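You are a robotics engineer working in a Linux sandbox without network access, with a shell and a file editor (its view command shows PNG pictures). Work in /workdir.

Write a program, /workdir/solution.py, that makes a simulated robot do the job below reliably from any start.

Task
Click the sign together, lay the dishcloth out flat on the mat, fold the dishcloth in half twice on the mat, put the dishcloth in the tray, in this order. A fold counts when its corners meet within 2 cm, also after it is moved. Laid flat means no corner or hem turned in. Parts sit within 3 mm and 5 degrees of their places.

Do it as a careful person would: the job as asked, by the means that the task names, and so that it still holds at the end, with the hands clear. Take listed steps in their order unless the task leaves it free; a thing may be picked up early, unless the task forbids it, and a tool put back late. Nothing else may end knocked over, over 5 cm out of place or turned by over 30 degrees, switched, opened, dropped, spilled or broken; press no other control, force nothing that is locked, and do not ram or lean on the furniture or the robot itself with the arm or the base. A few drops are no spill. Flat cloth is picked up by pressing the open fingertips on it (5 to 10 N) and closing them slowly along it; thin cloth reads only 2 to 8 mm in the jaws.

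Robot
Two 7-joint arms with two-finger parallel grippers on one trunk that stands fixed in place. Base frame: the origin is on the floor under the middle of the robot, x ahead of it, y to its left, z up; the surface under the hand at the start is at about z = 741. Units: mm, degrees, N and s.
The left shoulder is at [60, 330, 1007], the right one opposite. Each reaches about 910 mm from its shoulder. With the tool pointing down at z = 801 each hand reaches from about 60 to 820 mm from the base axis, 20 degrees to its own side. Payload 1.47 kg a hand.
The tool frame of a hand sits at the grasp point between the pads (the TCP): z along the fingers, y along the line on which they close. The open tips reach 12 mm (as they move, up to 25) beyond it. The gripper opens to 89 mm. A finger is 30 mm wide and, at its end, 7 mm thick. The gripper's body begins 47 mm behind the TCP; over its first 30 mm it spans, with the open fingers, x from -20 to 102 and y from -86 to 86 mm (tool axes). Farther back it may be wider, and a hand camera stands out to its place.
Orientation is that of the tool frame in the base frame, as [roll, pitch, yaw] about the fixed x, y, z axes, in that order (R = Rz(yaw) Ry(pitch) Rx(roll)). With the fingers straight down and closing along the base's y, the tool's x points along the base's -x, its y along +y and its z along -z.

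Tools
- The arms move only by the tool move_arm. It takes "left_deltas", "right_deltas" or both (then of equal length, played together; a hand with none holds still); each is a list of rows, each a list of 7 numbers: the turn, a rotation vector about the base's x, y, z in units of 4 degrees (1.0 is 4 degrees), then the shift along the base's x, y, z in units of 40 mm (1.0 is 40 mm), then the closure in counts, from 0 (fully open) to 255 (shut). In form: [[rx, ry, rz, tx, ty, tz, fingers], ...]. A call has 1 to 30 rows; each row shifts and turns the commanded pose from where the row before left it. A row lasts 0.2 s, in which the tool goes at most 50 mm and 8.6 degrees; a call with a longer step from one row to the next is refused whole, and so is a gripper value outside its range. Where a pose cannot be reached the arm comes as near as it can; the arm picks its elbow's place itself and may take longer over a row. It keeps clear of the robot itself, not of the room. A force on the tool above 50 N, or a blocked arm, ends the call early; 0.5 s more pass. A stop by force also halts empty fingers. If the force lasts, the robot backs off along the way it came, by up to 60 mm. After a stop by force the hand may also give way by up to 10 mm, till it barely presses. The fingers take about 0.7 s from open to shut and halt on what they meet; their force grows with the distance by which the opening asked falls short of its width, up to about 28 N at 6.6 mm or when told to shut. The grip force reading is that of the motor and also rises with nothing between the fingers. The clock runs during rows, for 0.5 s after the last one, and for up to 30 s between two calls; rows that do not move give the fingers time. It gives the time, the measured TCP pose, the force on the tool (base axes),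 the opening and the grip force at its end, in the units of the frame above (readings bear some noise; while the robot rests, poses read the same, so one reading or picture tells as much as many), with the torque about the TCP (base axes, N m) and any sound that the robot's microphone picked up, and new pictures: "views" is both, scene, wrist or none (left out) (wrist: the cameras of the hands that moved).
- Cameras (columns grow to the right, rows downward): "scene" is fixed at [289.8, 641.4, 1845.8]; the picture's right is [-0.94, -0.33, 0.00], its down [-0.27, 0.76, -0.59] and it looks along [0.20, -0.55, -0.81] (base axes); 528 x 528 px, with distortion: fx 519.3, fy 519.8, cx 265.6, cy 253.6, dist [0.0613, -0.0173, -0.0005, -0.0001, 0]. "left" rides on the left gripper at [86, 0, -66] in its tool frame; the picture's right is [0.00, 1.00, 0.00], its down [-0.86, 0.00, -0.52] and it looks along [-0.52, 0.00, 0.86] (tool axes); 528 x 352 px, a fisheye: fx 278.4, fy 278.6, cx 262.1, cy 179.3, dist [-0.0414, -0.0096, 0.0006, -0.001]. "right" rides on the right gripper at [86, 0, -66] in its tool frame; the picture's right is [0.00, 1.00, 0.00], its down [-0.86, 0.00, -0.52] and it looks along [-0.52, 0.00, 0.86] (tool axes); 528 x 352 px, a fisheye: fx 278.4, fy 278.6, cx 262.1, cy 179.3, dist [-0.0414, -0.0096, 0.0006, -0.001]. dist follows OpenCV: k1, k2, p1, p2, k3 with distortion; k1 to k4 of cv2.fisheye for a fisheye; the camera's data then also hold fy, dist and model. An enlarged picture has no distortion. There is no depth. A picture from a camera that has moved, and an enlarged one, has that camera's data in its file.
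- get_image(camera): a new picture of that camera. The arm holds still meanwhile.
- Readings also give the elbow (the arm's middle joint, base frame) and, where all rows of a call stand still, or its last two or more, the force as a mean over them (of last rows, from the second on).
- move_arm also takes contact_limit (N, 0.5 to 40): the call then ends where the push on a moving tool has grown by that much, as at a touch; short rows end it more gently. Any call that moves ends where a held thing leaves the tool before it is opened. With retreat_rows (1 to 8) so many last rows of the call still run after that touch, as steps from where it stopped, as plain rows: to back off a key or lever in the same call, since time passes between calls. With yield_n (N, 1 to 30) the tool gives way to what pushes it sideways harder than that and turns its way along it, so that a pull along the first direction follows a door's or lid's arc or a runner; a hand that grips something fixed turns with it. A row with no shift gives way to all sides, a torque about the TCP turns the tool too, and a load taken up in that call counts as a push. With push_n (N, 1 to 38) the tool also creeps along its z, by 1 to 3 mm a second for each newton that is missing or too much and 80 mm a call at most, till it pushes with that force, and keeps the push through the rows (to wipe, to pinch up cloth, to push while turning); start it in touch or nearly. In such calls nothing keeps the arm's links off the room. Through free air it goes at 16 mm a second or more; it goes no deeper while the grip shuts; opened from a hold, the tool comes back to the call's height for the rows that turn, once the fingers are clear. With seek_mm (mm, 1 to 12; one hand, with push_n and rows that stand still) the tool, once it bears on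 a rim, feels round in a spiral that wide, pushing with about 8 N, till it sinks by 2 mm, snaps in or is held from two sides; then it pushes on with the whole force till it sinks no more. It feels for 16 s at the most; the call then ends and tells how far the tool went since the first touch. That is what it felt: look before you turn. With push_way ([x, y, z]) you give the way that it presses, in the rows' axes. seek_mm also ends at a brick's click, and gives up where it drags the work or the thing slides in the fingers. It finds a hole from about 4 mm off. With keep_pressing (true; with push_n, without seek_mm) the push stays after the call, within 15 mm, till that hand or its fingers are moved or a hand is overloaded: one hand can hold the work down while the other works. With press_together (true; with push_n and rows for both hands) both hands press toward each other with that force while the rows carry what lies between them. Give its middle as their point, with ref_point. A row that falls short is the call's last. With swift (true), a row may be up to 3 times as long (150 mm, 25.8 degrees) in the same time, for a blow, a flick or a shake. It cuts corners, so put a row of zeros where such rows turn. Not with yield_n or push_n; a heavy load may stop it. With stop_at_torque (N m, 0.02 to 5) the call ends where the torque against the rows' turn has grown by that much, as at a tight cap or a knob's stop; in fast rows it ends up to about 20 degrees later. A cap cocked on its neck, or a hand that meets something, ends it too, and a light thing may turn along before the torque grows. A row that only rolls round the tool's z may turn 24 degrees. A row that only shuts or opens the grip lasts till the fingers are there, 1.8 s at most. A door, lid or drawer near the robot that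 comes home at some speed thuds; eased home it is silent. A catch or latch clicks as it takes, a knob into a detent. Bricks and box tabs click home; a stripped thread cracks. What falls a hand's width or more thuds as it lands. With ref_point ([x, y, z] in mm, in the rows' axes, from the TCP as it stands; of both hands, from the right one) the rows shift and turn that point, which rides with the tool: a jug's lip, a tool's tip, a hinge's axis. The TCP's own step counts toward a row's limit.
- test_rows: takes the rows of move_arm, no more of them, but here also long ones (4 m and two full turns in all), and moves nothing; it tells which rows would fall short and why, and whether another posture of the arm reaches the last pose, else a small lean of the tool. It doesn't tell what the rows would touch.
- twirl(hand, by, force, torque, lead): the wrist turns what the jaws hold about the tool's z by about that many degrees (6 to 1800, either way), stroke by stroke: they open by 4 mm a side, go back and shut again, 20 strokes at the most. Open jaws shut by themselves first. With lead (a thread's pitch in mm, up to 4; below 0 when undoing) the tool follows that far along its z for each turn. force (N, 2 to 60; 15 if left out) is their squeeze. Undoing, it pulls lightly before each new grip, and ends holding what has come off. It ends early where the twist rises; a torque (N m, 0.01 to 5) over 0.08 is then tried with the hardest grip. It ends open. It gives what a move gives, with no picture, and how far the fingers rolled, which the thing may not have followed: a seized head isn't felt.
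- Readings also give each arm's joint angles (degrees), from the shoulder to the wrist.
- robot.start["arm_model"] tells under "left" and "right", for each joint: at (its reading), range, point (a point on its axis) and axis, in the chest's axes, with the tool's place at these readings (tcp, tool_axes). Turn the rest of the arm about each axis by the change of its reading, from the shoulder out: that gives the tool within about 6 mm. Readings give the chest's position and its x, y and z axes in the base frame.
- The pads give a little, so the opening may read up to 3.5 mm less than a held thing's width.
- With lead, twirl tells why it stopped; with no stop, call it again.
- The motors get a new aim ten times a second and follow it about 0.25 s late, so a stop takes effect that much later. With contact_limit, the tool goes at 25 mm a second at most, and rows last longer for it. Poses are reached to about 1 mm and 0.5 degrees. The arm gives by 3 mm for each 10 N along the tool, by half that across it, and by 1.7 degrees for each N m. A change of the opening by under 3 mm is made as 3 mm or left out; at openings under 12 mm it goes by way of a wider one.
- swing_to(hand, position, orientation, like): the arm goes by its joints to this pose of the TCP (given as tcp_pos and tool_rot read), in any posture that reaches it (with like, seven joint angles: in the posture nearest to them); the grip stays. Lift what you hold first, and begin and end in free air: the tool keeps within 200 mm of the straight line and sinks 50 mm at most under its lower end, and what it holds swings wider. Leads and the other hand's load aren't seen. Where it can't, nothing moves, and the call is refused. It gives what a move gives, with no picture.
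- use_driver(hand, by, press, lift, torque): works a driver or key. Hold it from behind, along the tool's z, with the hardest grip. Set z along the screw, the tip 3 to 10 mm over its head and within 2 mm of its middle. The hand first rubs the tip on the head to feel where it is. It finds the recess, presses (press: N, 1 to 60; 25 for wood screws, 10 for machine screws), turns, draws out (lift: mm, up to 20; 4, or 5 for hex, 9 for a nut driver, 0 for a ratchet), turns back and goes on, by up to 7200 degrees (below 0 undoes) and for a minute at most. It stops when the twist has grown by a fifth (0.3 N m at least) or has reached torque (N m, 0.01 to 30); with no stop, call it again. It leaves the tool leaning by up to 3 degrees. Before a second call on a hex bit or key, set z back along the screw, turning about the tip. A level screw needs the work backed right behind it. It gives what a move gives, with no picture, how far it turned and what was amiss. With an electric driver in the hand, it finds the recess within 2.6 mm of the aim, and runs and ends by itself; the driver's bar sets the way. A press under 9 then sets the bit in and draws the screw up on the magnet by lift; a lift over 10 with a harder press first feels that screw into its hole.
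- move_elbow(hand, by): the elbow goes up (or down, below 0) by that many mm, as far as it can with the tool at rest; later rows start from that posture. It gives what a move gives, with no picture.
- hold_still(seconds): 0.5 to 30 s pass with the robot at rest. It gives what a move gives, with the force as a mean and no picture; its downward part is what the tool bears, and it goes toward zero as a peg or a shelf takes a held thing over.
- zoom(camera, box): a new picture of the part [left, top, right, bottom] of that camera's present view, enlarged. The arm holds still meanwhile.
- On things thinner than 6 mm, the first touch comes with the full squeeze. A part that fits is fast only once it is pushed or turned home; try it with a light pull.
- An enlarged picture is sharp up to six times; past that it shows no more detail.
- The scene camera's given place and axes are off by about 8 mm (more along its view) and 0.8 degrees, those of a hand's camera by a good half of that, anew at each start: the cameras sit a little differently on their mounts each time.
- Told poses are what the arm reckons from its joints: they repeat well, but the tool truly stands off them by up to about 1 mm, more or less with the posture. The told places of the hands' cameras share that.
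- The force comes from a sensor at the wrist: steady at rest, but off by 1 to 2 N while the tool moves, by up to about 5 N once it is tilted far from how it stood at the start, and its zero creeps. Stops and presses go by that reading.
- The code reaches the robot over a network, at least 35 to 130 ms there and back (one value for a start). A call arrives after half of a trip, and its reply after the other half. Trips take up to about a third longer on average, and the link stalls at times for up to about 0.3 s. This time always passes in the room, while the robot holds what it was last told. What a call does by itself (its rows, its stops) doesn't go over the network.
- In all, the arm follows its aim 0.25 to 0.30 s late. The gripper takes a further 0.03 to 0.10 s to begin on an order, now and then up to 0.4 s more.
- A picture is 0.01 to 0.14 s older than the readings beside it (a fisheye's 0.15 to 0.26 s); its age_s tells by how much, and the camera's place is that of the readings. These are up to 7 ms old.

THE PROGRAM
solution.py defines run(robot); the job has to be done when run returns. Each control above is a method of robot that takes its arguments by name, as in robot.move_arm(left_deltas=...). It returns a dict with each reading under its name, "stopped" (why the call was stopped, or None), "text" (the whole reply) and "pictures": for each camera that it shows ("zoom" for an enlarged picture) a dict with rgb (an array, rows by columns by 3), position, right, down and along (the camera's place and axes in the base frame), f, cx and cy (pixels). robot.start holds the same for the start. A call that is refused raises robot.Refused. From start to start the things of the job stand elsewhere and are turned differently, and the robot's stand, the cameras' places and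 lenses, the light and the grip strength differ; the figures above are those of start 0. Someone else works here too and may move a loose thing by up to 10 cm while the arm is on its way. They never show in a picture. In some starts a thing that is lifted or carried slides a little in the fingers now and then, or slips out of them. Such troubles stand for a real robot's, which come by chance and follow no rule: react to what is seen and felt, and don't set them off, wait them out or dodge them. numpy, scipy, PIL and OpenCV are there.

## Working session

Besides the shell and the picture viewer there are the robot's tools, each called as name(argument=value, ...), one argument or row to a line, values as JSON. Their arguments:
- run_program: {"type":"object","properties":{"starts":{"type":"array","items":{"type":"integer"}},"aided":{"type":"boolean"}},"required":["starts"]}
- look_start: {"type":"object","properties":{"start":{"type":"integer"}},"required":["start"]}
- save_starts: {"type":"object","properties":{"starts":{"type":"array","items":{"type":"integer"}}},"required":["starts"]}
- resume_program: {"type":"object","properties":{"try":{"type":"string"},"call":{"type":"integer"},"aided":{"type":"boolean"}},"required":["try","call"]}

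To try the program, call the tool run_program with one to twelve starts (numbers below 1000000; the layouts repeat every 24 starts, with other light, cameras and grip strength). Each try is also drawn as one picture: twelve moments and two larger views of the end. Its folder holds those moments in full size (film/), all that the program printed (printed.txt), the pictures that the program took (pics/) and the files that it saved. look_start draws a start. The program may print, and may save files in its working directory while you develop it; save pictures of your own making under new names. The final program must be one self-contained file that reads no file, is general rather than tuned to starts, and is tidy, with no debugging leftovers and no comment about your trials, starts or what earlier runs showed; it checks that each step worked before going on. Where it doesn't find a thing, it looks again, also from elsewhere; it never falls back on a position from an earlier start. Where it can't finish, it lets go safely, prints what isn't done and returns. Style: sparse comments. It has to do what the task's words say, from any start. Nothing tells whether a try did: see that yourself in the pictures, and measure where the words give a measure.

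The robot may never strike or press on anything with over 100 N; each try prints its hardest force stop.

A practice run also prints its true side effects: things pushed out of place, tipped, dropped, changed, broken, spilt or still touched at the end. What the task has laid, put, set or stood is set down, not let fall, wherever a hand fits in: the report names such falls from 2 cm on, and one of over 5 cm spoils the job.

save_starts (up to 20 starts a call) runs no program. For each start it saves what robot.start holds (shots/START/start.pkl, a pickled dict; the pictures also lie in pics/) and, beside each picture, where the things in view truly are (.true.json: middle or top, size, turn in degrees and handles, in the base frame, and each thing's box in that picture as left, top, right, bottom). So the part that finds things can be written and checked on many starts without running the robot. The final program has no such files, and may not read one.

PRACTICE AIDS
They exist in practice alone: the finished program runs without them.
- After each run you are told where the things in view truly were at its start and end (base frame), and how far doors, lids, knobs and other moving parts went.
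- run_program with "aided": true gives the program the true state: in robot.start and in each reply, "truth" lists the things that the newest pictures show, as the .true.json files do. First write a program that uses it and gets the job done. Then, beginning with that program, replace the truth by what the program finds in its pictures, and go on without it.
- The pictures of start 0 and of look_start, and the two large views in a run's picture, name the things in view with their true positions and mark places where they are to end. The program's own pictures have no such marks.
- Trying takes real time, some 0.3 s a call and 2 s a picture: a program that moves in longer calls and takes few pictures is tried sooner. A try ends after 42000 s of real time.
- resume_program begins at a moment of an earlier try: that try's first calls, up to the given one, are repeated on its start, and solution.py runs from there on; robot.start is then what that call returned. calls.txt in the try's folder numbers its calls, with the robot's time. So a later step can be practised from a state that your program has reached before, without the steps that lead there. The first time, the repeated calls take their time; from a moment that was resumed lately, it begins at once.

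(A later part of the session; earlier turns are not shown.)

```bash
cd /workdir; cat src/e_chart.py src/b_view.py
```

```text
# ---------------------------------------------------------------- finding things

# Ranges of log R/G, log B/G and log G, each less the table's own.
SHADES = {
    "table": ((-0.09, 0.06), (-0.10, 0.20), (-1.2, 0.5)),
    "mat": ((0.04, 0.135), (-0.32, -0.19), (-0.3, 0.55)),
    "tray": ((-0.12, 0.055), (-0.45, -0.17), (0.2, 2)),
    "paper": ((0.11, 0.25), (-0.30, -0.12), (0.05, 2)),
    "black": ((0.08, 0.26), (-0.25, -0.09), (-1.5, -0.1)),
    "steel": ((0.09, 0.24), (-0.225, -0.08), (0.0, 2)),
    "red": ((0.62, 3), (-0.45, 0.05), (-1.5, 0.3)),
    "yellow": ((0.1, 0.55), (-3, -0.58), (-1, 2)),
    "brown": ((0.27, 0.62), (-0.95, -0.37), (-0.9, 0.6)),
    "cloth": ((0.145, 3), (-0.37, -0.19), (-1.3, 2)),
}
CELL = 2.0
KIT = ((Foot, 1), (Card, 1), (Clip, 1), (Frame, 1), (Post, 2))
OUTLOOKS = {"left": ((430, 400), (640, 420), (640, 140)), "right": ((640, -60), (640, -350), (440, -130))}


def shades(view):
    """The picture's colours less those of the table, which is the bluest large thing in it."""
    r, g, b = np.log(cv2.GaussianBlur(view.rgb, (0, 0), 0.9) + 4).transpose(2, 0, 1)
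    colours = np.stack([r - g, b - g, g], -1)
    lit = colours[g > np.percentile(g, 90) - 1.3]
    blueness = lit[:, 1] - lit[:, 0]
    mode = np.percentile(blueness, 96)
    for _ in range(3):
        mode = np.median(blueness[np.abs(blueness - mode) < 0.08])
    return colours - np.median(lit[np.abs(blueness - mode) < 0.08], 0)


def grown(mask, mm):
    """The mask grown by so many millimetres, or shrunk if below zero."""
    if mm < 0:
        return ~grown(~mask, -mm)
    return cv2.distanceTransform(np.uint8(~mask), cv2.DIST_L2, 5) <= mm / CELL


def largest(mask):
    _, labels, stats, _ = cv2.connectedComponentsWithStats(np.uint8(mask))
    return labels == 1 + stats[1:, 4].argmax() if len(stats) > 1 else mask


def footprint(pieces, half):
    mask = np.zeros((2 * half + 1, 2 * half + 1), np.uint8)
    for piece in pieces:
        cv2.fillConvexPoly(mask, cv2.convexHull(np.int32((piece[:, 1::-1] / CELL + half) * 16)), 1, shift=4)
    return mask > 0


def share(layer, mask):
    """The mean of a layer under a mask, for each place of the mask."""
    return cv2.filter2D(layer, -1, np.float32(mask) / mask.sum(), borderType=cv2.BORDER_CONSTANT)


class Chart:
    """The table seen from above, put together from wide pictures."""

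    def __init__(self, views, low=(130, -720), high=(1030, 800)):
        self.views = views
        self.grid = np.stack(np.meshgrid(*(np.arange(a, a + (b - a) // (4 * CELL) * 4 * CELL - 1, CELL) for a, b in zip(low[:2], high[:2])), indexing="ij"), -1)
        self.colours = [shades(view) for view in views]
        self.free = [~own_hand(view, 5 if view.mount.any() else 16) & (colours[..., 2] > -1.7)
                     for view, colours in zip(views, self.colours)]

    def cover(self, pieces, margin=5):
        """Leaves out whatever these pieces account for."""
        self.free = [free & ~stencil(view, pieces, margin) for view, free in zip(self.views, self.free)]

    def layer(self, shade, z):
        """For each cell at this height, how far the pictures show this shade there; steep views count most."""
        coarse = cv2.resize(self.grid, None, fx=0.25, fy=0.25)
        points = np.dstack([coarse, np.full(coarse.shape[:2], z)])
        low, high = np.transpose(SHADES[shade])
        shown, seen = 0, 0.02
        for view, colours, free in zip(self.views, self.colours, self.free):
            pixels, weight = (cv2.resize(np.float32(values), self.grid.shape[1::-1])
                              for values in (view.project(points), unit(view.origin - points)[..., 2] ** 6))
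            match = ((colours > low) & (colours < high)).all(-1) & free
            both = cv2.remap(np.float32(np.dstack([match, free])), pixels, None, cv2.INTER_LINEAR)
            shown, seen = shown + both[..., 0] * weight, seen + both[..., 1] * weight
        return shown / seen

    def best(self, score, yaws):
        """The best value, place and yaw of a map that is made for each yaw."""
        found = []
        for yaw in yaws:
            values = score(turn(Z, yaw))
            cell = np.unravel_index(values.argmax(), values.shape)
            found.append((values[cell], at(self.grid[cell], TABLE), yaw))
        return max(found, key=lambda way: way[0])

    def slab(self, evidence, size, yaws):
        piece = block((-size[0] / 2, size[0] / 2), (-size[1] / 2, size[1] / 2), (0,))

        def score(R):
            return share(evidence, footprint([piece @ R.T], int(norm(piece[0]) / CELL) + 2))

        return self.best(score, self.best(score, yaws)[2] + np.arange(-2, 2.1, 0.5))

    def find(self, kind, allowed):
        found = [(self.spot(kind, R, allowed), handicap) for R, handicap in kind.lies]
        return max(found, key=lambda way: way[0][0] - way[1])[0]

    def spot(self, kind, R, allowed):
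        """Score and pose of the likeliest part of this kind that lies in orientation R, at any yaw."""
        model = kind(Z * 0, R)
        pieces = placed(model.solid, -model.centre, R)
        floor, top = np.vstack(pieces)[:, 2].min(), np.vstack(pieces)[:, 2].max()
        cuts = [(self.layer(kind.shade, round(TABLE + kind.raised + (top - floor) * level)),
                 [piece * kind.core for piece in pieces if piece[:, 2].min() <= floor + (top - floor) * level <= piece[:, 2].max()])
                for level in kind.levels]
        clutter = 0.5 * self.layer("cloth", 741) + self.layer("brown", 750) if kind is Post else 0

        def score(spin):
            masks = [footprint(placed(cut, 0, spin), 44) for _, cut in cuts]
            around = grown(masks[0], 20) & ~grown(masks[0], 10)
            inside = np.mean([share(layer, mask) for (layer, _), mask in zip(cuts, masks)], 0)
            return (inside - share(0.7 * cuts[0][0] + clutter, around)) * allowed

        value, p, yaw = self.best(score, range(0, 360 if kind is Frame else 180, 10))
        return value, (p + Z * (kind.raised - floor) - turn(Z, yaw) @ model.centre, turn(Z, yaw) @ R)


def look_over(rig, shift=0):
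    """Wide pictures of the whole table, each with the camera that took it."""
    views = {}
    for hand in rig.hands:
        hand.other.park()
        hand.grip(89)
        for place in OUTLOOKS[hand.side]:
            place = at(place, TABLE) + shift * Y - abs(shift) * X
            R = tool(0 if place[0] > 560 else hand.outward(place), 31)
            hand.go(hand.eye.pose(place, R, 390), R)
            views[hand.eye.wide()] = hand.eye
    return views


def find_furniture(rig, chart):
    """Places the table's edges, the mat, the leaflet and the carton."""
    table, paper = chart.layer("table", 741), chart.layer("paper", 741)
    rig.low, rig.high = np.percentile(chart.grid[grown(grown(table > 0.5, -8), 8)], (0.05, 99.95), axis=0)
    sure, p, yaw = chart.slab(chart.layer("mat", 741) - table, (330, 460), range(-16, 17, 4))
    rig.mat = at(p, MAT), yaw

    def foot_line(R):
        bands = ([block((0, 24), (-210, 210), (0,))], [block((-20, 0), (-210, 210), (0,))],
                 [block((0, 24), (212 * s, 240 * s), (0,)) for s in (1, -1)])
        return sum(share(layer, footprint(placed(band, 0, R), 130)) for layer, band in zip((paper, table, table / 2), bands))

    upright, p, yaw = chart.best(foot_line, range(-40, 41, 2))
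    if sure < 0.5 or upright < 1.5:
        raise Failed("the mat and the leaflet are not in sight")
    R = turn(Z, yaw)
    rig.fixtures = {"leaflet": [Box(p + R @ (96 + 46 * s, 0, 133), R @ turn(Y, -19 * s), (12, 424, 284)) for s in (1, -1)]}
    brown = largest(grown(grown(chart.layer("brown", 810) > 0.5, -25), 25))
    if brown.any():
        middle, size, yaw = cv2.minAreaRect(np.float32(chart.grid[brown]))
        rig.fixtures["carton"] = [Box(at(middle, TABLE + 58), turn(Z, yaw), (*np.maximum(np.add(size, 30), 200), 116))]


def find_tray(rig, chart):
    evidence = chart.layer("tray", 803) - chart.layer("table", 803) - chart.layer("mat", 803)
    sure, p, yaw = chart.slab(evidence, (406, 274), range(-90, 90, 4))
    if sure < 0.35:
        raise Failed("the tray is not in sight")
    rig.fixtures["tray"] = [Box(p + Z * 32, turn(Z, yaw), (412, 280, 64))]


def mask_known(rig, chart, sought=None):
    """Covers all that is known in the pictures and returns the cells in which a part could be."""
    lettering = Box(rig.mat[0] - heading(rig.mat[1]) * 141, turn(Z, rig.mat[1]), (16, 120, 1))
    for view, free in zip(chart.views, chart.free):
        ground = view.onto(np.indices(view.size).T, TABLE)[..., :2]
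        free &= ((ground > rig.low + 10) & (ground < rig.high - 10)).all(-1)
    for box in itertools.chain([lettering], *(boxes for name, boxes in rig.fixtures.items()
                                              if name != "block" or type(sought) is not Card)):
        chart.cover([box.lattice()], 4)
    for part in rig.parts:
        if not part.stands_on(sought):
            chart.cover(part.pieces(), 2)
    allowed = ((chart.grid > rig.low + 25) & (chart.grid < rig.high - 25)).all(-1)
    return allowed & (rig.fixtures["leaflet"][0].distance(np.dstack([chart.grid, np.full(allowed.shape, TABLE)])) > 4)


def find_parts(rig, views):
    """Adds the parts that are not accounted for, leaving out places where a closer look has shown nothing."""
    chart = Chart(views, rig.low, rig.high)
    free = mask_known(rig, chart) * np.clip(1.25 - norm(chart.grid - rig.mat[0][:2]) / 1500, 0, 1)
    for kind, count in KIT:
        allowed = free.copy()
        for part in rig.doubted:
            allowed *= (norm(chart.grid - part.centre[:2]) > 30) | (type(part) is not kind)
        for _ in range(count - len(rig.all(kind))):
            sure, pose = chart.find(kind, allowed)
            if sure > 0.33:
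                rig.parts.append(kind(*pose))
                chart.cover(rig.parts[-1].pieces(), 6)


def settle_on(rig, part, views, reach):
    """Fits a part that rests on the table; returns the share of its outline that the pictures confirm."""
    lean, rise = 3 if part.name == "card" else 0, 0.3 if views[0].mount.any() else 5
    return measure(rig, part, views, (reach, reach, rise), (lean, 0, reach),
                   [r for r in (12, 8, 5, 3, 2, 1, 0.6) if r <= 1.5 * reach], turn(Z, bearing(part.R[:, 0])))


def recognise(rig, part, eye):
    """Searches for the part around its last place and measures it."""
    kind, before = type(part), part.pose
    chart = Chart([eye.wide()], part.centre - 170, part.centre + 170)
    nearness = np.clip(1.1 - norm(chart.grid - part.centre[:2]) / 400, 0, 1)
    sure, (p, R) = chart.find(kind, mask_known(rig, chart, part) * nearness)
    if sure < 0.25:
        return False
    sighting = kind(p, R @ turn(Z, 180) if kind is Foot and R[:, 0] @ part.R[:, 0] < 0 else R)
    view, fits = eye.zoom(sighting.centre, 170), []
    for guess in sighting.guesses():
        part.place(*guess)
        fits.append((settle_on(rig, part, [view], 6), part.pose))
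    support, pose = max(fits, key=lambda way: way[0])
    part.confirmed = support > (0.8 if kind is Post and sighting.upright else 0.63)
    part.place(*(pose if part.confirmed else before))
    if part.confirmed and kind is Card:
        rig.fixtures["block"] = [Box(at(part.p, TABLE + 10), turn(Z, bearing(part.R[:, 0])), (76, 28, 20))]
    return part.confirmed


def inspect(rig, part):
    """Looks at a part from close by, from several places if need be; tells whether it is there."""
    hands = sorted((hand for hand in rig.hands if not hand.held), key=lambda hand: norm(part.p - hand.chain.shoulder))
    tried = []
    for hand in hands:
        spots = hand.eye.vantages(part.centre, hand.outward(part.p) + np.arange(-70, 71, 35), (20, 35, 50), (250,), alone=True)

        def drawback(spot):
            ray = unit(part.centre - spot[0] - spot[1] @ hand.eye.place)
            return (spot[3] + 8 * (1 + ray[2]) + 12 * abs(abs(ray @ part.R[:, 1]) - part.facing)
                    + sum(max(0, 40 - norm(turn_between(R, spot[1]))) for R in tried) / 4)

        for _ in range(min(len(spots), 3 - len(tried))):
            spot = min(spots, key=drawback)
            tried.append(spot[1])
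            hand.other.park()
            hand.grip(89)
            hand.go(*spot[:3])
            if recognise(rig, part, hand.eye):
                return True
    return False


def take_stock(rig, views, kinds):
    """Finds parts in the wide pictures and keeps those of these kinds only if a closer look bears them out."""
    for _ in range(4):
        find_parts(rig, views)
        wrong = [part for kind in kinds for part in rig.all(kind) if not (part.host or part.confirmed or inspect(rig, part))]
        rig.doubted += wrong
        rig.parts = [part for part in rig.parts if part not in wrong]
        if not wrong:
            return


def survey(rig):
    """Charts the table and calibrates both cameras on the sign's foot."""
    views = {}
    for shift in (0, 60, -60):
        views.update(look_over(rig, shift))
        try:
            chart = Chart(list(views))
            find_furniture(rig, chart)
            find_tray(rig, chart)
            take_stock(rig, list(views), [Foot])
            for foot, hand in itertools.product(rig.all(Foot), rig.hands):
                if not hand.eye.calibrated:
                    calibrate(hand, foot)
        except Failed as why:
            print(f"Looking again: {why}.")
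        if all(hand.eye.calibrated for hand in rig.hands):
            break
        rig.parts, rig.doubted = [], []
    else:
        raise Failed("the things on the table were not found")
    chart = Chart([view.mounted(eye.mount) for view, eye in views.items()])
    find_furniture(rig, chart)
    find_tray(rig, chart)
    rig.parts = rig.all(Foot)
    take_stock(rig, chart.views, [kind for kind, _ in KIT])
# ---------------------------------------------------------------- cameras

class View:
    """A hand camera's picture; the mount is a turn and a shift that correct the told camera, in tool axes."""

    def __init__(self, picture, p, R, width, mount=np.zeros(6)):
        self.picture, self.p, self.R, self.width = picture, p, R, float(width)
        self.rgb = picture["rgb"].astype(np.float32)
        self.size = np.array(self.rgb.shape[1::-1])
        self.focal = np.array([picture["f"], picture.get("fy", picture["f"])])
        self.middle = np.array([picture["cx"], picture["cy"]])
        self.fisheye = picture["dist"] if picture.get("model") == "fisheye" else None
        self.mounted(mount)

    def mounted(self, mount):
        self.mount = mount
        twist = Rotation.from_rotvec(self.R @ mount[3:], degrees=True).as_matrix()
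        self.origin = self.picture["position"] + self.R @ mount[:3]
        self.axes = np.array([self.picture[k] for k in ("right", "down", "along")]) @ twist.T
        return self

    def project(self, points):
        q = (points - self.origin) @ self.axes.T
        if self.fisheye is None:
            return q[..., :2] / np.maximum(q[..., 2:], 1) * self.focal + self.middle
        r = norm(q[..., :2])[..., None] + 1e-9
        angle = np.minimum(np.arctan2(r, q[..., 2:]), 1.4)
        return q[..., :2] / r * angle * np.polyval([*self.fisheye[::-1], 1], angle ** 2) * self.focal + self.middle

    def rays(self, pixels):
        q = (np.asarray(pixels, float) - self.middle) / self.focal
        if self.fisheye is None:
            return unit(np.concatenate([q, np.ones_like(q[..., :1])], -1)) @ self.axes
        angle = r = norm(q)[..., None] + 1e-9
        for _ in range(6):
            angle = r / np.polyval([*self.fisheye[::-1], 1], angle ** 2)
        return np.concatenate([q / r * np.sin(angle), np.cos(angle)], -1) @ self.axes

    def onto(self, pixels, z):
        rays = self.rays(pixels)
        return self.origin + rays * (z - self.origin[2]) / np.minimum(rays[..., 2:], -1e-3)


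class Eye:
    def __init__(self, hand):
        self.hand, self.mount, self.calibrated = hand, np.zeros(6), False
        start = hand.rig.robot.start
        first = start["pictures"].get(hand.side) or hand.rig.call("get_image", camera=hand.side)["pictures"][hand.side]
        self.lens = View(first, hand.p, hand.R, hand.width)
        self.place = hand.R.T @ (first["position"] - hand.p)
        self.axis = hand.R.T @ first["along"]

    def view(self, picture):
        return View(picture, self.hand.p, self.hand.R, self.hand.width, self.mount)

    def wide(self):
        self.hand.rig.settle()
        return self.view(self.hand.rig.call("get_image", camera=self.hand.side)["pictures"][self.hand.side])

    def zoom(self, point, size):
        """An enlarged picture about this many millimetres across."""
        hand, lens = self.hand, self.lens.mounted(self.mount)
        hand.rig.settle()
        point = lens.p + lens.R @ hand.R.T @ (point - hand.p)
        half = np.clip(np.arctan(size / 2 / norm(point - lens.origin)) * lens.focal[0], 30, lens.size[1] / 2 - 1)
        middle = np.clip(lens.project(point), half, lens.size - half)
        box = [int(v) for v in (*(middle - half), *(middle + half))]
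        return self.view(hand.rig.call("zoom", camera=hand.side, box=box)["pictures"]["zoom"])

    def pose(self, point, R, distance, pitch=0.0):
        """Where the TCP has to be to see the point at this distance, so many degrees above the picture's middle."""
        return point - R @ (turn(Y, pitch) @ self.axis * distance + self.place)

    def vantages(self, point, azimuths, tilts, distances, pitch=12.0, alone=False):
        """Reachable, clear poses (p, R, q, strain) from which the point is seen."""
        hand = self.hand
        poses = [(self.pose(point, tool(azimuth, tilt), distance, pitch), tool(azimuth, tilt))
                 for azimuth in azimuths for tilt in tilts for distance in distances]
        q, strain = hand.chain.postures(*map(np.array, zip(*poses)))
        clear = hand.room(q, 89, alone=alone) > 12
        return [(*pose, q[i], strain[i]) for i, pose in enumerate(poses) if clear[i] and strain[i] < 9]
```

```bash
cd /workdir; cat src/d_parts.py src/c_fit.py
```

```text
# ---------------------------------------------------------------- the parts of the sign

def tint(weights):
    """A likeness made of weighted sums of the logarithms of red, green and blue."""
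    return lambda view: np.log(cv2.GaussianBlur(view.rgb, (0, 0), 0.7) + 4) @ np.float32(weights)


def gleam(view):
    """Steel differs from the ground in hue and is lighter than its own shadow; its highlights are cut off."""
    light = tint((0.4, 0.3, 0.3))(view)
    ground = np.log(cv2.medianBlur(np.uint8(view.rgb @ (0.4, 0.3, 0.3)), 151) + 4.0)
    return np.dstack([HUE(view), 0.95 * np.minimum(light - ground, 0.12)])


Grip = collections.namedtuple("Grip", "take hold width firm drawback")
WARM, RED, YELLOW, DARK = map(tint, ((1, 0, -1), (1, -1, 0), (0, 1, -1), (1, 0, -1.7)))
HUE = tint(np.kron(((1.5, 0.75), (0, -1.5), (-1.5, 0.75)), (1, -1)))
ANY = tint(np.kron(((0.3, 1, 0.5), (0.3, 0, -1), (0.3, -1, 0.5)), (1, -1)))


class Part:
    """Its own x runs along it and its z points up in the finished sign; the origin is in the middle of its underside."""

    solid, handles, spins = [], [], (0, 180)
    travel, resists, takes, slack = 11, 6, 37, 0
    shade, levels, core, lies, raised, facing = "black", (0.4,), 1, [(np.eye(3), 0)], 0, 0

    def __init__(self, p, R):
        self.holder, self.host, self.local, self.confirmed, self.fumbled = None, None, (np.array(p, float), R), False, 0

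    @property
    def pose(self):
        carrier = self.holder or self.host
        return self.local if carrier is None else (carrier.p + carrier.R @ self.local[0], carrier.R @ self.local[1])

    def place(self, p, R, holder=None, host=None):
        self.holder, self.host = holder, host
        carrier = holder or host
        self.local = (p, R) if carrier is None else (carrier.R.T @ (p - carrier.p), carrier.R.T @ R)

    p = property(lambda self: self.pose[0])
    R = property(lambda self: self.pose[1])
    height = property(lambda self: max(piece[:, 2].max() for piece in self.solid))
    centre = property(lambda self: self.p + self.R[:, 2] * self.height / 2)
    crown = height
    name = property(lambda self: type(self).__name__.lower())

    def stands_on(self, other):
        return self is other or (self.host is not None and self.host.stands_on(other))

    def pieces(self):
        return placed(self.solid, *self.pose)

    def boxes(self):
        return boxed(self.solid, *self.pose)

    def balls(self):
        balls = np.vstack([balls_in(piece.min(0) - 1, piece.max(0) + 1, 6) for piece in self.solid])
        return np.c_[balls[:, :3] @ self.local[1].T + self.local[0], balls[:, 3]]

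    def look(self):
        """The pieces whose outline shows in a picture, and the likeness that shows it."""
        return self.solid, DARK

    def guesses(self):
        """The poses that a rough sighting leaves open."""
        return [(self.p + self.R @ shift, self.R) for shift in (0 * Y, 5 * Y, -5 * Y)]

    def rests(self, spot):
        """Poses in which it can be put aside."""
        return [(spot, turn(Z, yaw)) for yaw in range(0, 360, 30)]

    def stances(self):
        """The orientations that it may take on as the fingers close, each with its drawback."""
        return [(self.R, 0.0)]

    def leans(self):
        return range(-60, 61, 10)

    def grips(self):
        p, R = self.pose
        floor = min(piece[:, 2].min() for piece in self.pieces())
        grips = []
        for (middle, size, firm), (stance, drawback), axis in itertools.product(self.handles, self.stances(), range(3)):
            width = size[axis]
            if abs(stance[2, axis]) > 0.3 or width > 80:
                continue
            for y, lean in itertools.product((stance[:, axis], -stance[:, axis]), self.leans()):
                z = turn(y, lean) @ unit(y * y[2] - Z)
                axes = np.stack([np.cross(y, z), y, z], 1)
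                tips = p + stance @ middle + 10 * z
                lowest = tips[2] - 15 * abs(axes[2, 0]) - (width / 2 + 12) * abs(y[2])
                tcp = tips + Z * max(0, floor + 1.3 - lowest) - tip(width) * z
                awkward = drawback + (width > 40) + 2 * (not firm) + (lean / 45) ** 2 * (self.name != "post")
                grips.append(Grip((R.T @ (tcp - p), R.T @ axes), (stance.T @ (tcp - p), stance.T @ axes),
                                  width, firm and width < 40, awkward))
        return grips


class Foot(Part):
    solid = [block((-55, 55), (-27.5, 27.5), (0, 14)), *(barrel([(4.4, 14), (4.4, 25)], x) for x in (-32, 32))]
    face = np.vstack([block((d - 55, 55 - d), (d - 27.5, 27.5 - d), (z,)) for d, z in ((0.25, 11.3), (0.9, 13), (3, 14))])

    def look(self):
        return [self.face], WARM


class Post(Part):
    """Polished: only what faces up shows, for the rest mirrors the table."""

    solid = [barrel([(9, 0), (9, 60)]), barrel([(4.4, 60), (4.4, 68.5), (3, 71)])]
    handles = [((0, 0, 35), (18, 18, 71), True), ((0, 0, 14), (18, 18, 99), False), ((0, 0, 52), (18, 18, 99), False)]
    spins, shade, levels, core, lies = range(0, 360, 20), "steel", (0.8,), (0.85, 0.65, 1), [(turn(Y, 90), 0), (np.eye(3), 0.3)]
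    upright = property(lambda self: self.R[2, 2] > 0.8)
    slack = property(lambda self: 0 if self.upright else 0.6)

    def look(self):
        if self.upright:
            return self.solid, ANY
        up = self.R[2]
        side = unit(np.cross(up, Z))
        arc = [s * side * across + up * height for across, height in ((7.4, 3), (6.4, 6.4), (3.4, 8.3)) for s in (1, -1)]
        return [np.array([q * scale + Z * z for q in arc for z in ends]) for scale, ends in ((1, (0, 60)), (0.55, (60, 70.5)))], gleam

    def guesses(self):
        ways = [self.R] if self.upright else [self.R, turn(Z, 180) @ self.R]
        return [(self.centre - R[:, 2] * back, R) for R in ways for back in ((35.5,) if self.upright else (18, 27, 36, 45))]

    def rests(self, spot):
        return [(spot + Z * 9 - heading(yaw) * 35, turn(Z, yaw) @ turn(Y, 90)) for yaw in range(0, 360, 30)]

    def stances(self):
        if self.upright:
            return [(self.R @ turn(Z, spin), 0.0) for spin in range(0, 90, 15)]
        level = turn(Z, bearing(self.R[:, 2])) @ turn(Y, 90)
        return [(level @ turn(Z, spin), (spin / 9) ** 2) for spin in (-14, -7, 0, 7, 14)]

    def leans(self):
        return (-70, -55, 55, 70) if self.upright else (-35, -20, 0, 20, 35)


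class Frame(Part):
    solid = [block((-46.7, 46.7), (-9.8, 9.8), (0, 17)), *(block((38 * s, 47 * s), (-4.4, 4.4), (17, 55.5)) for s in (1, -1))]
    handles = [((0, 0, 8.5), (94, 20, 17), True), *(((x, 0, 42), (9, 99, 28), False) for x in (42.5, -42.5))]
    crown, levels, lies = 17, (0.28, 0.6), [(np.eye(3), 0), (turn(X, 90), 0.15)]


class Card(Part):
    solid, travel, takes = [block((-42, 42), (-0.8, 0.8), (0, 60))], 39, 10
    handles = [((0, 0, 49), (84, 2, 22), True)]
    shade, levels, raised, facing = "yellow", (0.3, 0.6, 0.9), 8, 0.5

    def look(self):
        return [block((-42, 42), (-0.7, 0.7), (0 if self.holder or self.host else 13, 60))], YELLOW

    def rests(self, spot):
        return []

    def stances(self):
        return [(turn(Z, bearing(self.R[:, 0])) @ turn(X, lean), (lean / 4) ** 2) for lean in (-6, -3, 0, 3, 6)]


class Clip(Part):
    solid, travel, resists = [block((-34.8, 34.8), (-5.9, 5.9), (0, 29.7))], 10, 9.5
    handles = [((0, 0, 18), (70, 12, 24), True)]
    shade, levels, lies = "red", (0.5, 0.9), [(np.eye(3), 0), (turn(X, 90), 0.15)]

    def look(self):
        return self.solid, RED


def screens(rig, part):
    """What may stand between a camera and this part."""
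    return ([box for other in rig.parts if other is not part for box in other.boxes()] + rig.fixtures.get("block", [])
            + [box for hand in rig.hands for box in boxed(fingers(hand.width) + PALM, hand.p, hand.R)])


def measure(rig, part, views, shift, twist, reaches=(8, 5, 3, 2, 1, 0.6), axes=np.eye(3)):
    """Fits the part and all on it to the pictures; it may shift and twist by about so much along the given axes."""
    (p, R), pivot, sights = part.pose, part.centre, []
    for member in (other for other in rig.parts if other.stands_on(part)):
        pieces, likeness = member.look()
        local = [(piece - pivot) @ axes for piece in placed(pieces, *member.pose)]
        sights += [(view, likeness(view), screens(rig, member), local) for view in views]
    p1, R1, support = fit(sights, pivot, axes, np.maximum([*shift, *twist], 0.01), reaches, part.slack)
    if support > 0.35:
        part.place(p1 + R1 @ axes.T @ (p - pivot), R1 @ axes.T @ R, part.holder, part.host)
    return support


def calibrate(hand, foot):
    """Finds how the camera really sits on the hand, from views of the foot's top."""
    eye, p, R = hand.eye, at(foot.p, TABLE), foot.R
    hand.other.park()
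    spots = eye.vantages(p, hand.outward(p) + np.arange(-90, 91, 30), (15, 35, 55), (215, 260))
    chosen = sorted(spots, key=lambda spot: spot[3])[:1]
    for _ in range(min(6, len(spots) - 1)):
        chosen.append(max(spots, key=lambda spot: min(norm(turn_between(spot[1], other[1])) for other in chosen) - spot[3]))
    seen = []
    for spot in sorted(chosen, key=lambda spot: spot[2][6]):
        hand.go(*spot[:3])
        view = eye.zoom(p, 165)
        p1, R1, support = fit([(view, WARM(view), screens(hand.rig, foot), [foot.face])], p, R,
                              (8, 8, 8, 2, 2, 3), (16, 12, 8, 5, 3, 2, 1, 0.6, 0.4), spacing=2)
        if support > 0.6:
            seen.append((view, view.project(foot.face @ R1.T + p1)))
    if len(seen) < 4:
        raise Failed("the foot is not where it was seen")

    def misses(v):
        face = foot.face @ (turn(Z, v[9]) @ R).T + p + v[6:9]
        return np.ravel([(view.mounted(v[:6]).project(face) - corners) * norm(p - view.origin) / view.focal[0]
                         for view, corners in seen])

    v = least_squares(lambda v: np.r_[misses(v) / 0.4, v[:3] / 4, v[3:6] / 0.4, v[8] / 0.5], np.zeros(10), loss="soft_l1").x
    if misses(v).std() > 0.8:
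        raise Failed("the views of the foot do not agree")
    eye.mount, eye.calibrated = v[:6], True
    foot.place(at(p + v[6:9], TABLE), turn(Z, v[9]) @ R)
# ---------------------------------------------------------------- outlines

def block(x, y, z):
    return np.array(list(itertools.product(x, y, z)), float)


def barrel(rings, x=0.0):
    """A convex body of revolution about z, from (radius, height) pairs."""
    return np.array([(x + r * cos(a), r * sin(a), z) for r, z in rings for a in range(0, 360, 15)])


def fingers(width):
    w, t = width / 2, tip(width)
    pieces = (block((-15, 15), (w, w + 7), (t - 40, t)), block((-10, 10), (w + 7, w + 14), (t - 40, t - 13)),
              block((-18, 18), (w - 1, w + 21), (t - 52, t - 33)), block((-19, 19), (max(w - 8, 2), w + 34), (t - 66, t - 50)),
              block((-20, 20), (max(w - 22, 0), w + 52), (t - 90, t - 62)))
    return [piece * (1, side, 1) for piece in pieces for side in (1, -1)]


PALM = [block((-52, 38), (-52, 52), (-260, -46)), block((30, 110), (-20, 20), (-125, -60))]


def placed(pieces, p, R):
    return [piece @ R.T + p for piece in pieces]


def stencil(view, pieces, margin=0.0):
    """The pixels that convex pieces cover, grown by a margin in pixels."""
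    mask = np.zeros(view.rgb.shape[:2], np.uint8)
    for piece in pieces:
        ahead = piece[(piece - view.origin) @ view.axes[2] > 5]
        if len(ahead):
            hull = cv2.convexHull(np.clip(view.project(ahead) * 8, -30000, 30000).round().astype(np.int32))
            cv2.fillConvexPoly(mask, hull, 1, shift=3)
    return cv2.distanceTransform(1 - mask, cv2.DIST_L2, 3) <= margin


def own_hand(view, margin):
    return stencil(view, placed(fingers(view.width), view.p, view.R), margin)


def sample(image, pixels):
    pixels = np.asarray(pixels, np.float32)
    flat = pixels.reshape(len(pixels), -1, 2)
    values = cv2.remap(image.astype(np.float32), flat, None, cv2.INTER_LINEAR, borderMode=cv2.BORDER_REPLICATE)
    return values.reshape(pixels.shape[:-1] + image.shape[2:])


def outline(view, pieces, screens, spacing):
    """Points on the outline of convex pieces that no screening box hides, and the outward normals in the picture."""
    flat = [view.project(piece).astype(np.float32) for piece in pieces]
    orders = [cv2.convexHull(corners, returnPoints=False)[:, 0] for corners in flat]
    points, normals = [], []
    for i, (piece, order) in enumerate(zip(pieces, orders)):
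        for a, b in zip(order, np.roll(order, -1)):
            n = int(norm(piece[b] - piece[a]) / spacing + 0.6)
            along = flat[i][b] - flat[i][a]
            if n == 0 or norm(along) < 1.5:
                continue
            normal = unit([along[1], -along[0]])
            line = piece[a] + (piece[b] - piece[a]) * (ramp(n) - 0.5 / n)[:, None]
            for point, outside in zip(line, (view.project(line) + 2 * normal).tolist()):
                if all(j == i or cv2.pointPolygonTest(flat[j][orders[j]], outside, False) < 0 for j in range(len(pieces))):
                    points.append(point)
                    normals.append(normal)
    points, normals = np.reshape(points, (-1, 3)), np.reshape(normals, (-1, 2))
    pixels = view.project(points)
    shown = ((pixels > 3) & (pixels < view.size - 4)).all(1)
    for box in screens:
        shown &= ~box.hides(view.origin, points, 1.5)
    return points[shown], normals[shown]


def edges(likeness, pixels, normals, reach):
    """Offset and height of the steepest fall in likeness along each normal; with several kinds of likeness any counts."""
    t = np.arange(-int(reach) - 4, int(reach) + 5)
    across = normals[:, None, None, ::-1] * (1, -1) * np.array([-2, 0, 2])[:, None]
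    profile = sample(likeness, pixels[:, None, None] + normals[:, None, None] * t[:, None, None] + across).mean(2)
    fall = (profile[:, :-6] + 2 * profile[:, 1:-5] + 2 * profile[:, 2:-4]
            - 2 * profile[:, 4:-2] - 2 * profile[:, 5:-1] - profile[:, 6:]) / 5
    fall, t = fall if likeness.ndim == 2 else norm(np.maximum(fall, 0)), t[3:-3]
    best = 1 + (fall * (1 - 0.3 * (t / t[-1]) ** 2))[:, 1:-1].argmax(1)
    a, b, c = (fall[np.arange(len(best)), best + k] for k in (-1, 0, 1))
    return t[best] + np.clip((a - c) / (2 * np.minimum(a - 2 * b + c, -1e-6)), -1, 1), b


def fit(sights, p, R, freedom, reaches=(6, 4, 2, 1, 0.7), slack=0.0, contrast=0.12, spacing=1.5):
    """Moves a model till its outline lies on the edges in the pictures.

    A sight is (view, likeness, screens, pieces); freedom is how far the model may be expected to shift and turn
    along its own axes, slack how far true edges may lie off it. Returns the pose and the share of the outline that an edge confirms.
    """
    freedom, state, support = np.array(freedom, float), np.zeros(6), 0.0

    def pose(v):
        return p + R @ (v[:3] * freedom[:3]), R @ Rotation.from_rotvec(v[3:] * freedom[3:], degrees=True).as_matrix()

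    for reach in reaches:
        p1, R1 = pose(state)
        found, heights = [], []
        for view, likeness, screens, pieces in sights:
            points, normals = outline(view, placed(pieces, p1, R1), screens, spacing)
            if len(points):
                scale = view.focal[0] / norm(points - view.origin)
                offsets, height = edges(likeness, view.project(points), normals, max(2, (reach + slack) * scale.mean()))
                found.append((view, (points - p1) @ R1, view.project(points) + normals * offsets[:, None], normals / scale[:, None]))
                heights.append(height)
        if sum(map(len, heights)) < 12:
            return p1, R1, 0.0
        heights = np.concatenate(heights)
        weights = np.clip(heights / contrast - 0.5, 0, 1)

        def misses(v):
            p2, R2 = pose(v)
            return np.concatenate([((view.project(local @ R2.T + p2) - target) * normal).sum(1) for view, local, target, normal in found])

        for _ in range(4):
            miss = misses(state)
            J = np.stack([(misses(state + 1e-3 * d) - miss) / 1e-3 for d in np.eye(6)], 1)
            weight = weights / (1 + (miss / (0.3 * reach + 2 * slack)) ** 2) ** 2 / (0.6 * reach) ** 2
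            state = state - np.linalg.solve(J.T @ (J * weight[:, None]) + np.eye(6), J.T @ (weight * miss) + state)
        if reach >= 1:
            support = np.mean((np.abs(misses(state)) < reach + slack) & (heights > contrast))
    return *pose(state), support
```

```bash
cd /workdir; ls dev | tr '\n' ' '; echo; ls *.md notes* 2>/dev/null; cat tmp/lib.py | head -50; python3 - <<'E'
import json,glob,numpy as np
for s in range(24):
    f=glob.glob(f'shots/{s}/pics/*scene*.true.json')
    if not f: continue
    T=json.load(open(f[0])); T=T if isinstance(T,list) else T.get('things',T)
    c=[t for t in T if t['name']=='dishcloth'][0]; m=[t for t in T if t['name']=='mat'][0]
    C=np.array(c['own_corners']); e=m['top'][0]-200
    print(s, np.round(m['top'][:2]), [(int(round(p[0]-e)),int(round(p[2]-740))) for p in C if p[0]<e+5])
print(c)
E
```

```text
base.py cfgs.txt e1.py e10.py e11.py e12.py e13.py e14.py e15.py e16.py e17.py e18.py e19.py e2.py e20.py e21.py e22.py e23.py e24.py e25.py e26.py e27.py e28.py e29.py e3.py e30.py e31.py e32.py e33.py e34.py e35.py e36.py e37.py e38.py e39.py e4.py e40.py e41.py e42.py e43.py e44.py e45.py e46.py e47.py e48.py e5.py e50.py e51.py e52.py e53.py e54.py e6.py e7.py e8.py e9.py lock patch1.py 
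import glob,pickle
exec(''.join(open(f).read() for f in sorted(glob.glob('/workdir/src/[a-z]_*.py')))+open('/workdir/src/dbg.py').read())
class Fake:
    def __init__(s,n): s.start=pickle.load(open(f'/workdir/shots/{n}/start.pkl','rb'))
def survey(n):
    d=glob.glob(f'/workdir/runs/04[45]_start{n+24}/out.pkl')[0]; o=pickle.load(open(d,'rb'))
    T={}
    for t in o.pop('truth'): T.setdefault(t['name'],[]).append(t)
    return {k:View(*v) for k,v in o.items()},T
def save(name,ims,cols,W=1600):
    ims=[np.clip(i,0,255).astype(np.uint8) for i in ims]; ims=[cv2.cvtColor(i,cv2.COLOR_GRAY2RGB) if i.ndim==2 else i for i in ims]
    h=max(i.shape[0] for i in ims); w=max(i.shape[1] for i in ims); out=np.zeros((h*((len(ims)+cols-1)//cols),w*cols,3),np.uint8)
    for k,i in enumerate(ims): out[h*(k//cols):,w*(k%cols):][:i.shape[0],:i.shape[1]]=i
    if out.shape[1]>W: out=cv2.resize(out,(W,out.shape[0]*W//out.shape[1]),interpolation=cv2.INTER_AREA)
    cv2.imwrite('/workdir/tmp/'+name,out[...,::-1])
def closeups(n):
    o=pickle.load(open(f'/workdir/runs/046_start{n}/out.pkl','rb')); return {k:View(*v) for k,v in o.items()}
def overlay(v,pieces,hidden=None,g=.6,sp=1.5):
    im=(255*(v.rgb/255)**g).astype(np.uint8).copy()
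    pts,nr=outline(v,pieces,hidden or [],sp)
    for u in v.project(pts): cv2.circle(im,tuple((u*8).round().astype(int).tolist()),9,(255,255,0),-1,shift=3)
    return im
def dark(v): return -np.log(cv2.GaussianBlur(v.rgb[...,2],(0,0),.8)+12)
import json
def picview(f,mount,width=89):
    j=json.load(open(f[:-3]+'json')); pic={k:(np.array(v) if not isinstance(v,str) else v) for k,v in j.items()}; pic['rgb']=cv2.imread(f)[...,::-1]
    A=np.array([j[k] for k in ('right','down','along')]); R=A.T@np.array([[0,1,0],[-cos(31.1),0,-sin(31.1)],[-sin(31.1),0,cos(31.1)]])
    return View(pic,pic['position']-R@[86,0,-66],R,width,np.array(mount))
def unpack(t):
    pic=dict(t[0]); pic['rgb']=cv2.imdecode(pic['rgb'],1); return View(pic,*t[1:])
KINDS={'foot':Foot,'post':Post,'frame':Frame,'card':Card,'clip':Clip}
def dataset(pat='runs/06[01]_start*/data.pkl'):
    for f in sorted(glob.glob(pat)):
        o=pickle.load(open(f,'rb')); rig=Rig(Fake(0)); st=o['state']; rig.mat,rig.low,rig.high=st['mat'],st['low'],st['high']
        rig.fixtures={k:[Box(*b) for b in v] for k,v in st['fixtures'].items()}
        rig.parts=[KINDS[n](*pose) for n,pose in st['parts'] if n!='post']+[true_part(t) for t in o['truth'].get('sign post',[])]
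        yield int(f.split('start')[1].split('/')[0]),rig,o
0 [ 490. -100.] [(-17, -66)]
1 [490.   0.] [(-16, -4), (-19, -2)]
2 [ 490. -100.] [(-17, -29), (-14, -50)]
3 [ 440. -150.] [(-22, -38), (-23, -15)]
4 [ 440. -150.] [(-17, -69)]
5 [440. -50.] [(-19, -65), (-13, -2)]
6 [440.  50.] [(1, 1), (-27, -31)]
7 [390. -50.] [(-17, -61)]
8 [440.   0.] [(-18, -63)]
9 [ 440. -150.] []
10 [490. -50.] [(-23, -42), (-16, -4)]
11 [440.  50.] [(-7, 0), (-15, -67)]
12 [440. -50.] [(-11, -33), (-12, -68)]
13 [390. -50.] [(-25, -43)]
14 [540. -50.] [(-18, -65)]
15 [440.   0.] [(-6, 1)]
16 [ 490. -100.] [(-11, 0), (-26, -11)]
17 [440.   0.] [(-9, -51), (-12, -66)]
18 [490.  50.] [(-21, -44), (-22, -14)]
19 [490.  50.] [(-31, -32)]
20 [440. -50.] [(-24, -32), (-24, -13)]
21 [440. -50.] [(-32, -57)]
22 [440.   0.] [(-13, -9), (-17, -54)]
23 [490. -50.] [(-23, -37), (-21, -9)]
{'name': 'dishcloth', 'centre': [460.0, 263.0, 740.0], 'corners': [[666.0, 141.0, 741.0], [642.0, 396.0, 757.0], [267.0, 393.0, 703.0], [269.0, 112.0, 731.0]], 'top_z': 772.0, 'own_corners': [[267.0, 393.0, 703.0], [269.0, 112.0, 731.0], [666.0, 141.0, 741.0], [634.0, 399.0, 772.0]], 'lies_open': 1.0, 'box': [159, 301, 354, 463]}
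```

```bash
cd /workdir; for d in runs/09* runs/100*; do echo "$d: $(grep -h -E '^CFG' $d/printed.txt | cut -c1-150) => $(grep -h -E 'SPREAD|spread' $d/printed.txt | tail -1 | cut -c1-110)"; done | tail -42
```

```text
runs/090_start33: CFG run='066_start33',look=1 => #50 done [[218,-471,13],[209,-464,4],[212,-474,28],[211,-473,23]] spread 26
runs/091_start33: CFG run='066_start33',pats=[(0,-5,8),(0,-5,20),(14,-5,20)] => #23 patted [[226,-473,4],[207,-449,4],[215,-480,7],[218,-478,6]] spread 32
runs/092_start33: CFG run='066_start33',look=1,k=0 => #45 done [[121,-377,6],[121,-398,4],[155,-411,4],[131,-398,4]] spread 48
runs/093_start33: CFG run='066_start33',crel=42,ws=(70,70,70,70),ex=75,ey=50 => #15 start [[-49,-70,2],[-45,-62,1],[-49,-53,6],[-55,-58,4]] spread 17
runs/094_start33: CFG run='066_start33',crel=25,shut=5,ws=(70,70,70,70),d0=27 => #31 done [[235,-466,19],[227,-444,4],[225,-466,28],[231,-461,26]] spread 33
runs/095_start33: CFG run='066_start33',stage='quarter' => #48 done [[236,-470,4],[229,-475,4],[224,-479,26],[224,-471,19]] spread 27
runs/096_start35: CFG run='066_start35',stage='flat' => #100 done [[231,-486,4],[232,-479,4],[232,-485,11],[235,-490,6]] spread 12
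runs/097_start28: CFG run='066_start28',stage='flat' => #100 done [[164,-500,5],[164,-497,4],[162,-505,17],[167,-505,6]] spread 15
runs/098_start33: CFG run='066_start33',pats=[(0,32,-50,8),(0,32,50,8)] => #25 end [[242,-463,4],[234,-473,4],[226,-485,7],[224,-471,10]] spread 27
runs/099_start28: CFG run='066_start28',pats=[(0,32,-50,8),(0,32,50,8)] => #26 end [[171,-504,6],[166,-502,4],[164,-510,9],[172,-511,7]] spread 11
runs/100_start33: CFG run='066_start33' => #18 done [[28,-355,4],[44,-351,4],[25,-351,8],[23,-351,6]] spread 21
```

```bash
cd /workdir; ls runs/101_start73 runs/101_start73/film | head -40; ls runs/101_start73/pics | tail -12; grep -h -A12 -i "dishcloth" runs/101_start73/pics/$(ls runs/101_start73/pics | grep true | tail -1) 2>/dev/null | head -5; cat pk.sh; cat dev/e52.py | head -40
```

```text
runs/101_start73:
calls.txt
film
film.png
log.txt
m000.jpg
m001.jpg
m002.jpg
m003.jpg
m004.jpg
m005.jpg
m006.jpg
m007.jpg
m008.jpg
m009.jpg
m010.jpg
m011.jpg
m012.jpg
m013.jpg
m014.jpg
m015.jpg
m016.jpg
m017.jpg
m018.jpg
m019.jpg
m020.jpg
m021.jpg
m022.jpg
m023.jpg
m024.jpg
m025.jpg
m026.jpg
m027.jpg
m028.jpg
m029.jpg
m030.jpg
m031.jpg
m032.jpg
m033.jpg
m034.jpg
527_scene.json
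527_scene.png
528_zoom.json
528_zoom.png
549_right.json
549_right.png
552_right.json
552_right.png
553_scene.json
553_scene.png
554_zoom.json
554_zoom.png
#!/bin/bash
# pk.sh cols glob... : last matching picture(s) of each run
cd /workdir; rm -f tmp/a.png; python3 - "$@" <<'P'
import sys,glob,cv2,numpy as np
exec(open('tmp/lib.py').read().split('def save')[1].split('def closeups')[0].join(['def save','']))
cols,W,sl,pat=int(sys.argv[1]),int(sys.argv[2]),sys.argv[3],sys.argv[4]; ims=[]
for d in sys.argv[5:]:
    for f in eval('sorted(glob.glob(d+"/pics/"+pat))[%s]'%sl):
        im=np.uint8(255*(cv2.imread(f)[...,::-1]/255)**.8).copy(); cv2.putText(im,d.split('start')[-1]+' '+f.split('/')[-1][:-4],(5,22),0,.7,(255,0,255),2); ims.append(im)
save('a.png',ims,cols,W)
P
def run(robot):
    c=CFG; c.update(nextcfg()); rig=restore(robot,'/workdir/runs/%s/state.pkl'%CFG['run'])
    hand=rig.right; R=hand.aim_R; out=unit(at(R[:,1],0)); out*=np.sign(out[0]); side=np.cross(Z,out); p=at(hand.p,744)-out*85/4
    R=tool(bearing(R[:,0]))
    dbg('p',p-rig.mat[0],out); peek(rig,'start')
    for w,d,s,n in c['pats']:
        P=p+out*d+side*s
        hand.grip(w); hand.move(P+Z*(tip(w)+45),R); hand.move(P+Z*(tip(w)+14),step=8)
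        together([hand],[[(None,None,None)]*8],push_n=n); dbg('pat',round(hand.p[2]-tip(w)-744,1),hand.force)
        hand.move(hand.aim_p+Z*45,step=10); peek(rig,'patted')
    see_tray(rig); rig.right.eye.zoom(at(rig.fixtures['tray'][0].centre,745),300); peek(rig,'end')
```

```bash
cd /workdir; for d in runs/07[5-9]* runs/08*; do echo "$d: $(grep -h -E '^CFG' $d/printed.txt | sed "s/run='[0-9_a-z]*',\?//" | cut -c1-110) => $(grep -h -E 'SPREAD|spread' $d/printed.txt | tail -1 | cut -c1-110)"; done | tail -30; ./pk.sh 4 1400 "-2:" "*_zoom.png" runs/101_start73 runs/101_start75 runs/101_start76 runs/101_start78
```

```text
runs/075_start28: CFG td=72,ta=50,th=4.5,tdt=2 => #37 done [[150,-403,4],[144,-395,15],[153,-394,6],[153,-393,18]] spread 17
runs/076_start28: CFG d=72,a=35 => #13 start [[22,-58,2],[24,-52,3],[26,-66,6],[28,-57,12]] spread 14
runs/077_start28: CFG ta=105 => #36 done [[165,-351,4],[160,-346,6],[173,-345,9],[171,-342,10]] spread 13
runs/078_start28: CFG ta=70,td=78,shut=11,tn=6,wait=3 => #13 start [[22,-58,2],[24,-52,3],[26,-66,6],[28,-57,12]] spread 14
runs/079_start28: CFG ta=95,td=62,shut=11 => #13 start [[22,-58,2],[24,-52,3],[26,-66,6],[28,-57,12]] spread 14
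runs/080_start33: CFG  => #79 done [[226,-343,4],[230,-345,5],[238,-354,8],[227,-347,10]] spread 17
runs/081_start33: CFG short=1,a=110,a1=110,d=40,d1=48 => 
runs/082_start33: CFG short=1,a=85,a1=85,d=42,d1=52,t1=30,rel=18 => #33 folded [[12,-71,2],[14,-61,3],[-2,-89,3],[2,-76,8]] spread 32
runs/083_start33: CFG short=1 => 
runs/084_start35: CFG short=1 => 
runs/085_start28: CFG short=1 => #31 folded [[15,-69,2],[17,-63,3],[24,-59,7],[27,-47,7]] spread 26
runs/086_start33: CFG pics=1,legs=[[(6,3,12)],[(10,5,20),(15,7.5,30)],[(20,10,40),(25,12.5,50)],[(30,15,60),(35,17.5,70),(35,17. => 
runs/087_start33: CFG pics=1,t1=52,rel=34,slope=0.8,d1=62,legs=[[(0,2,12)],[(0,4,20),(0,6,30)],[(0,8,40),(0,8,40)],[(8,8,40),(16 => 
runs/088_start33: CFG pics=1,t1=0,rel=16,d1=62,legs=[[(6,0,12)],[(10,0,20),(15,0,30),(20,0,40),(25,0,50),(30,0,60),(35,0,70)],[( => #22 folded [[16,-72,2],[18,-62,3],[22,-80,3],[27,-66,7]] spread 18
runs/089_start33: CFG stage='flat' => #102 done [[229,-491,4],[214,-507,4],[217,-490,9],[216,-494,8]] spread 22
```

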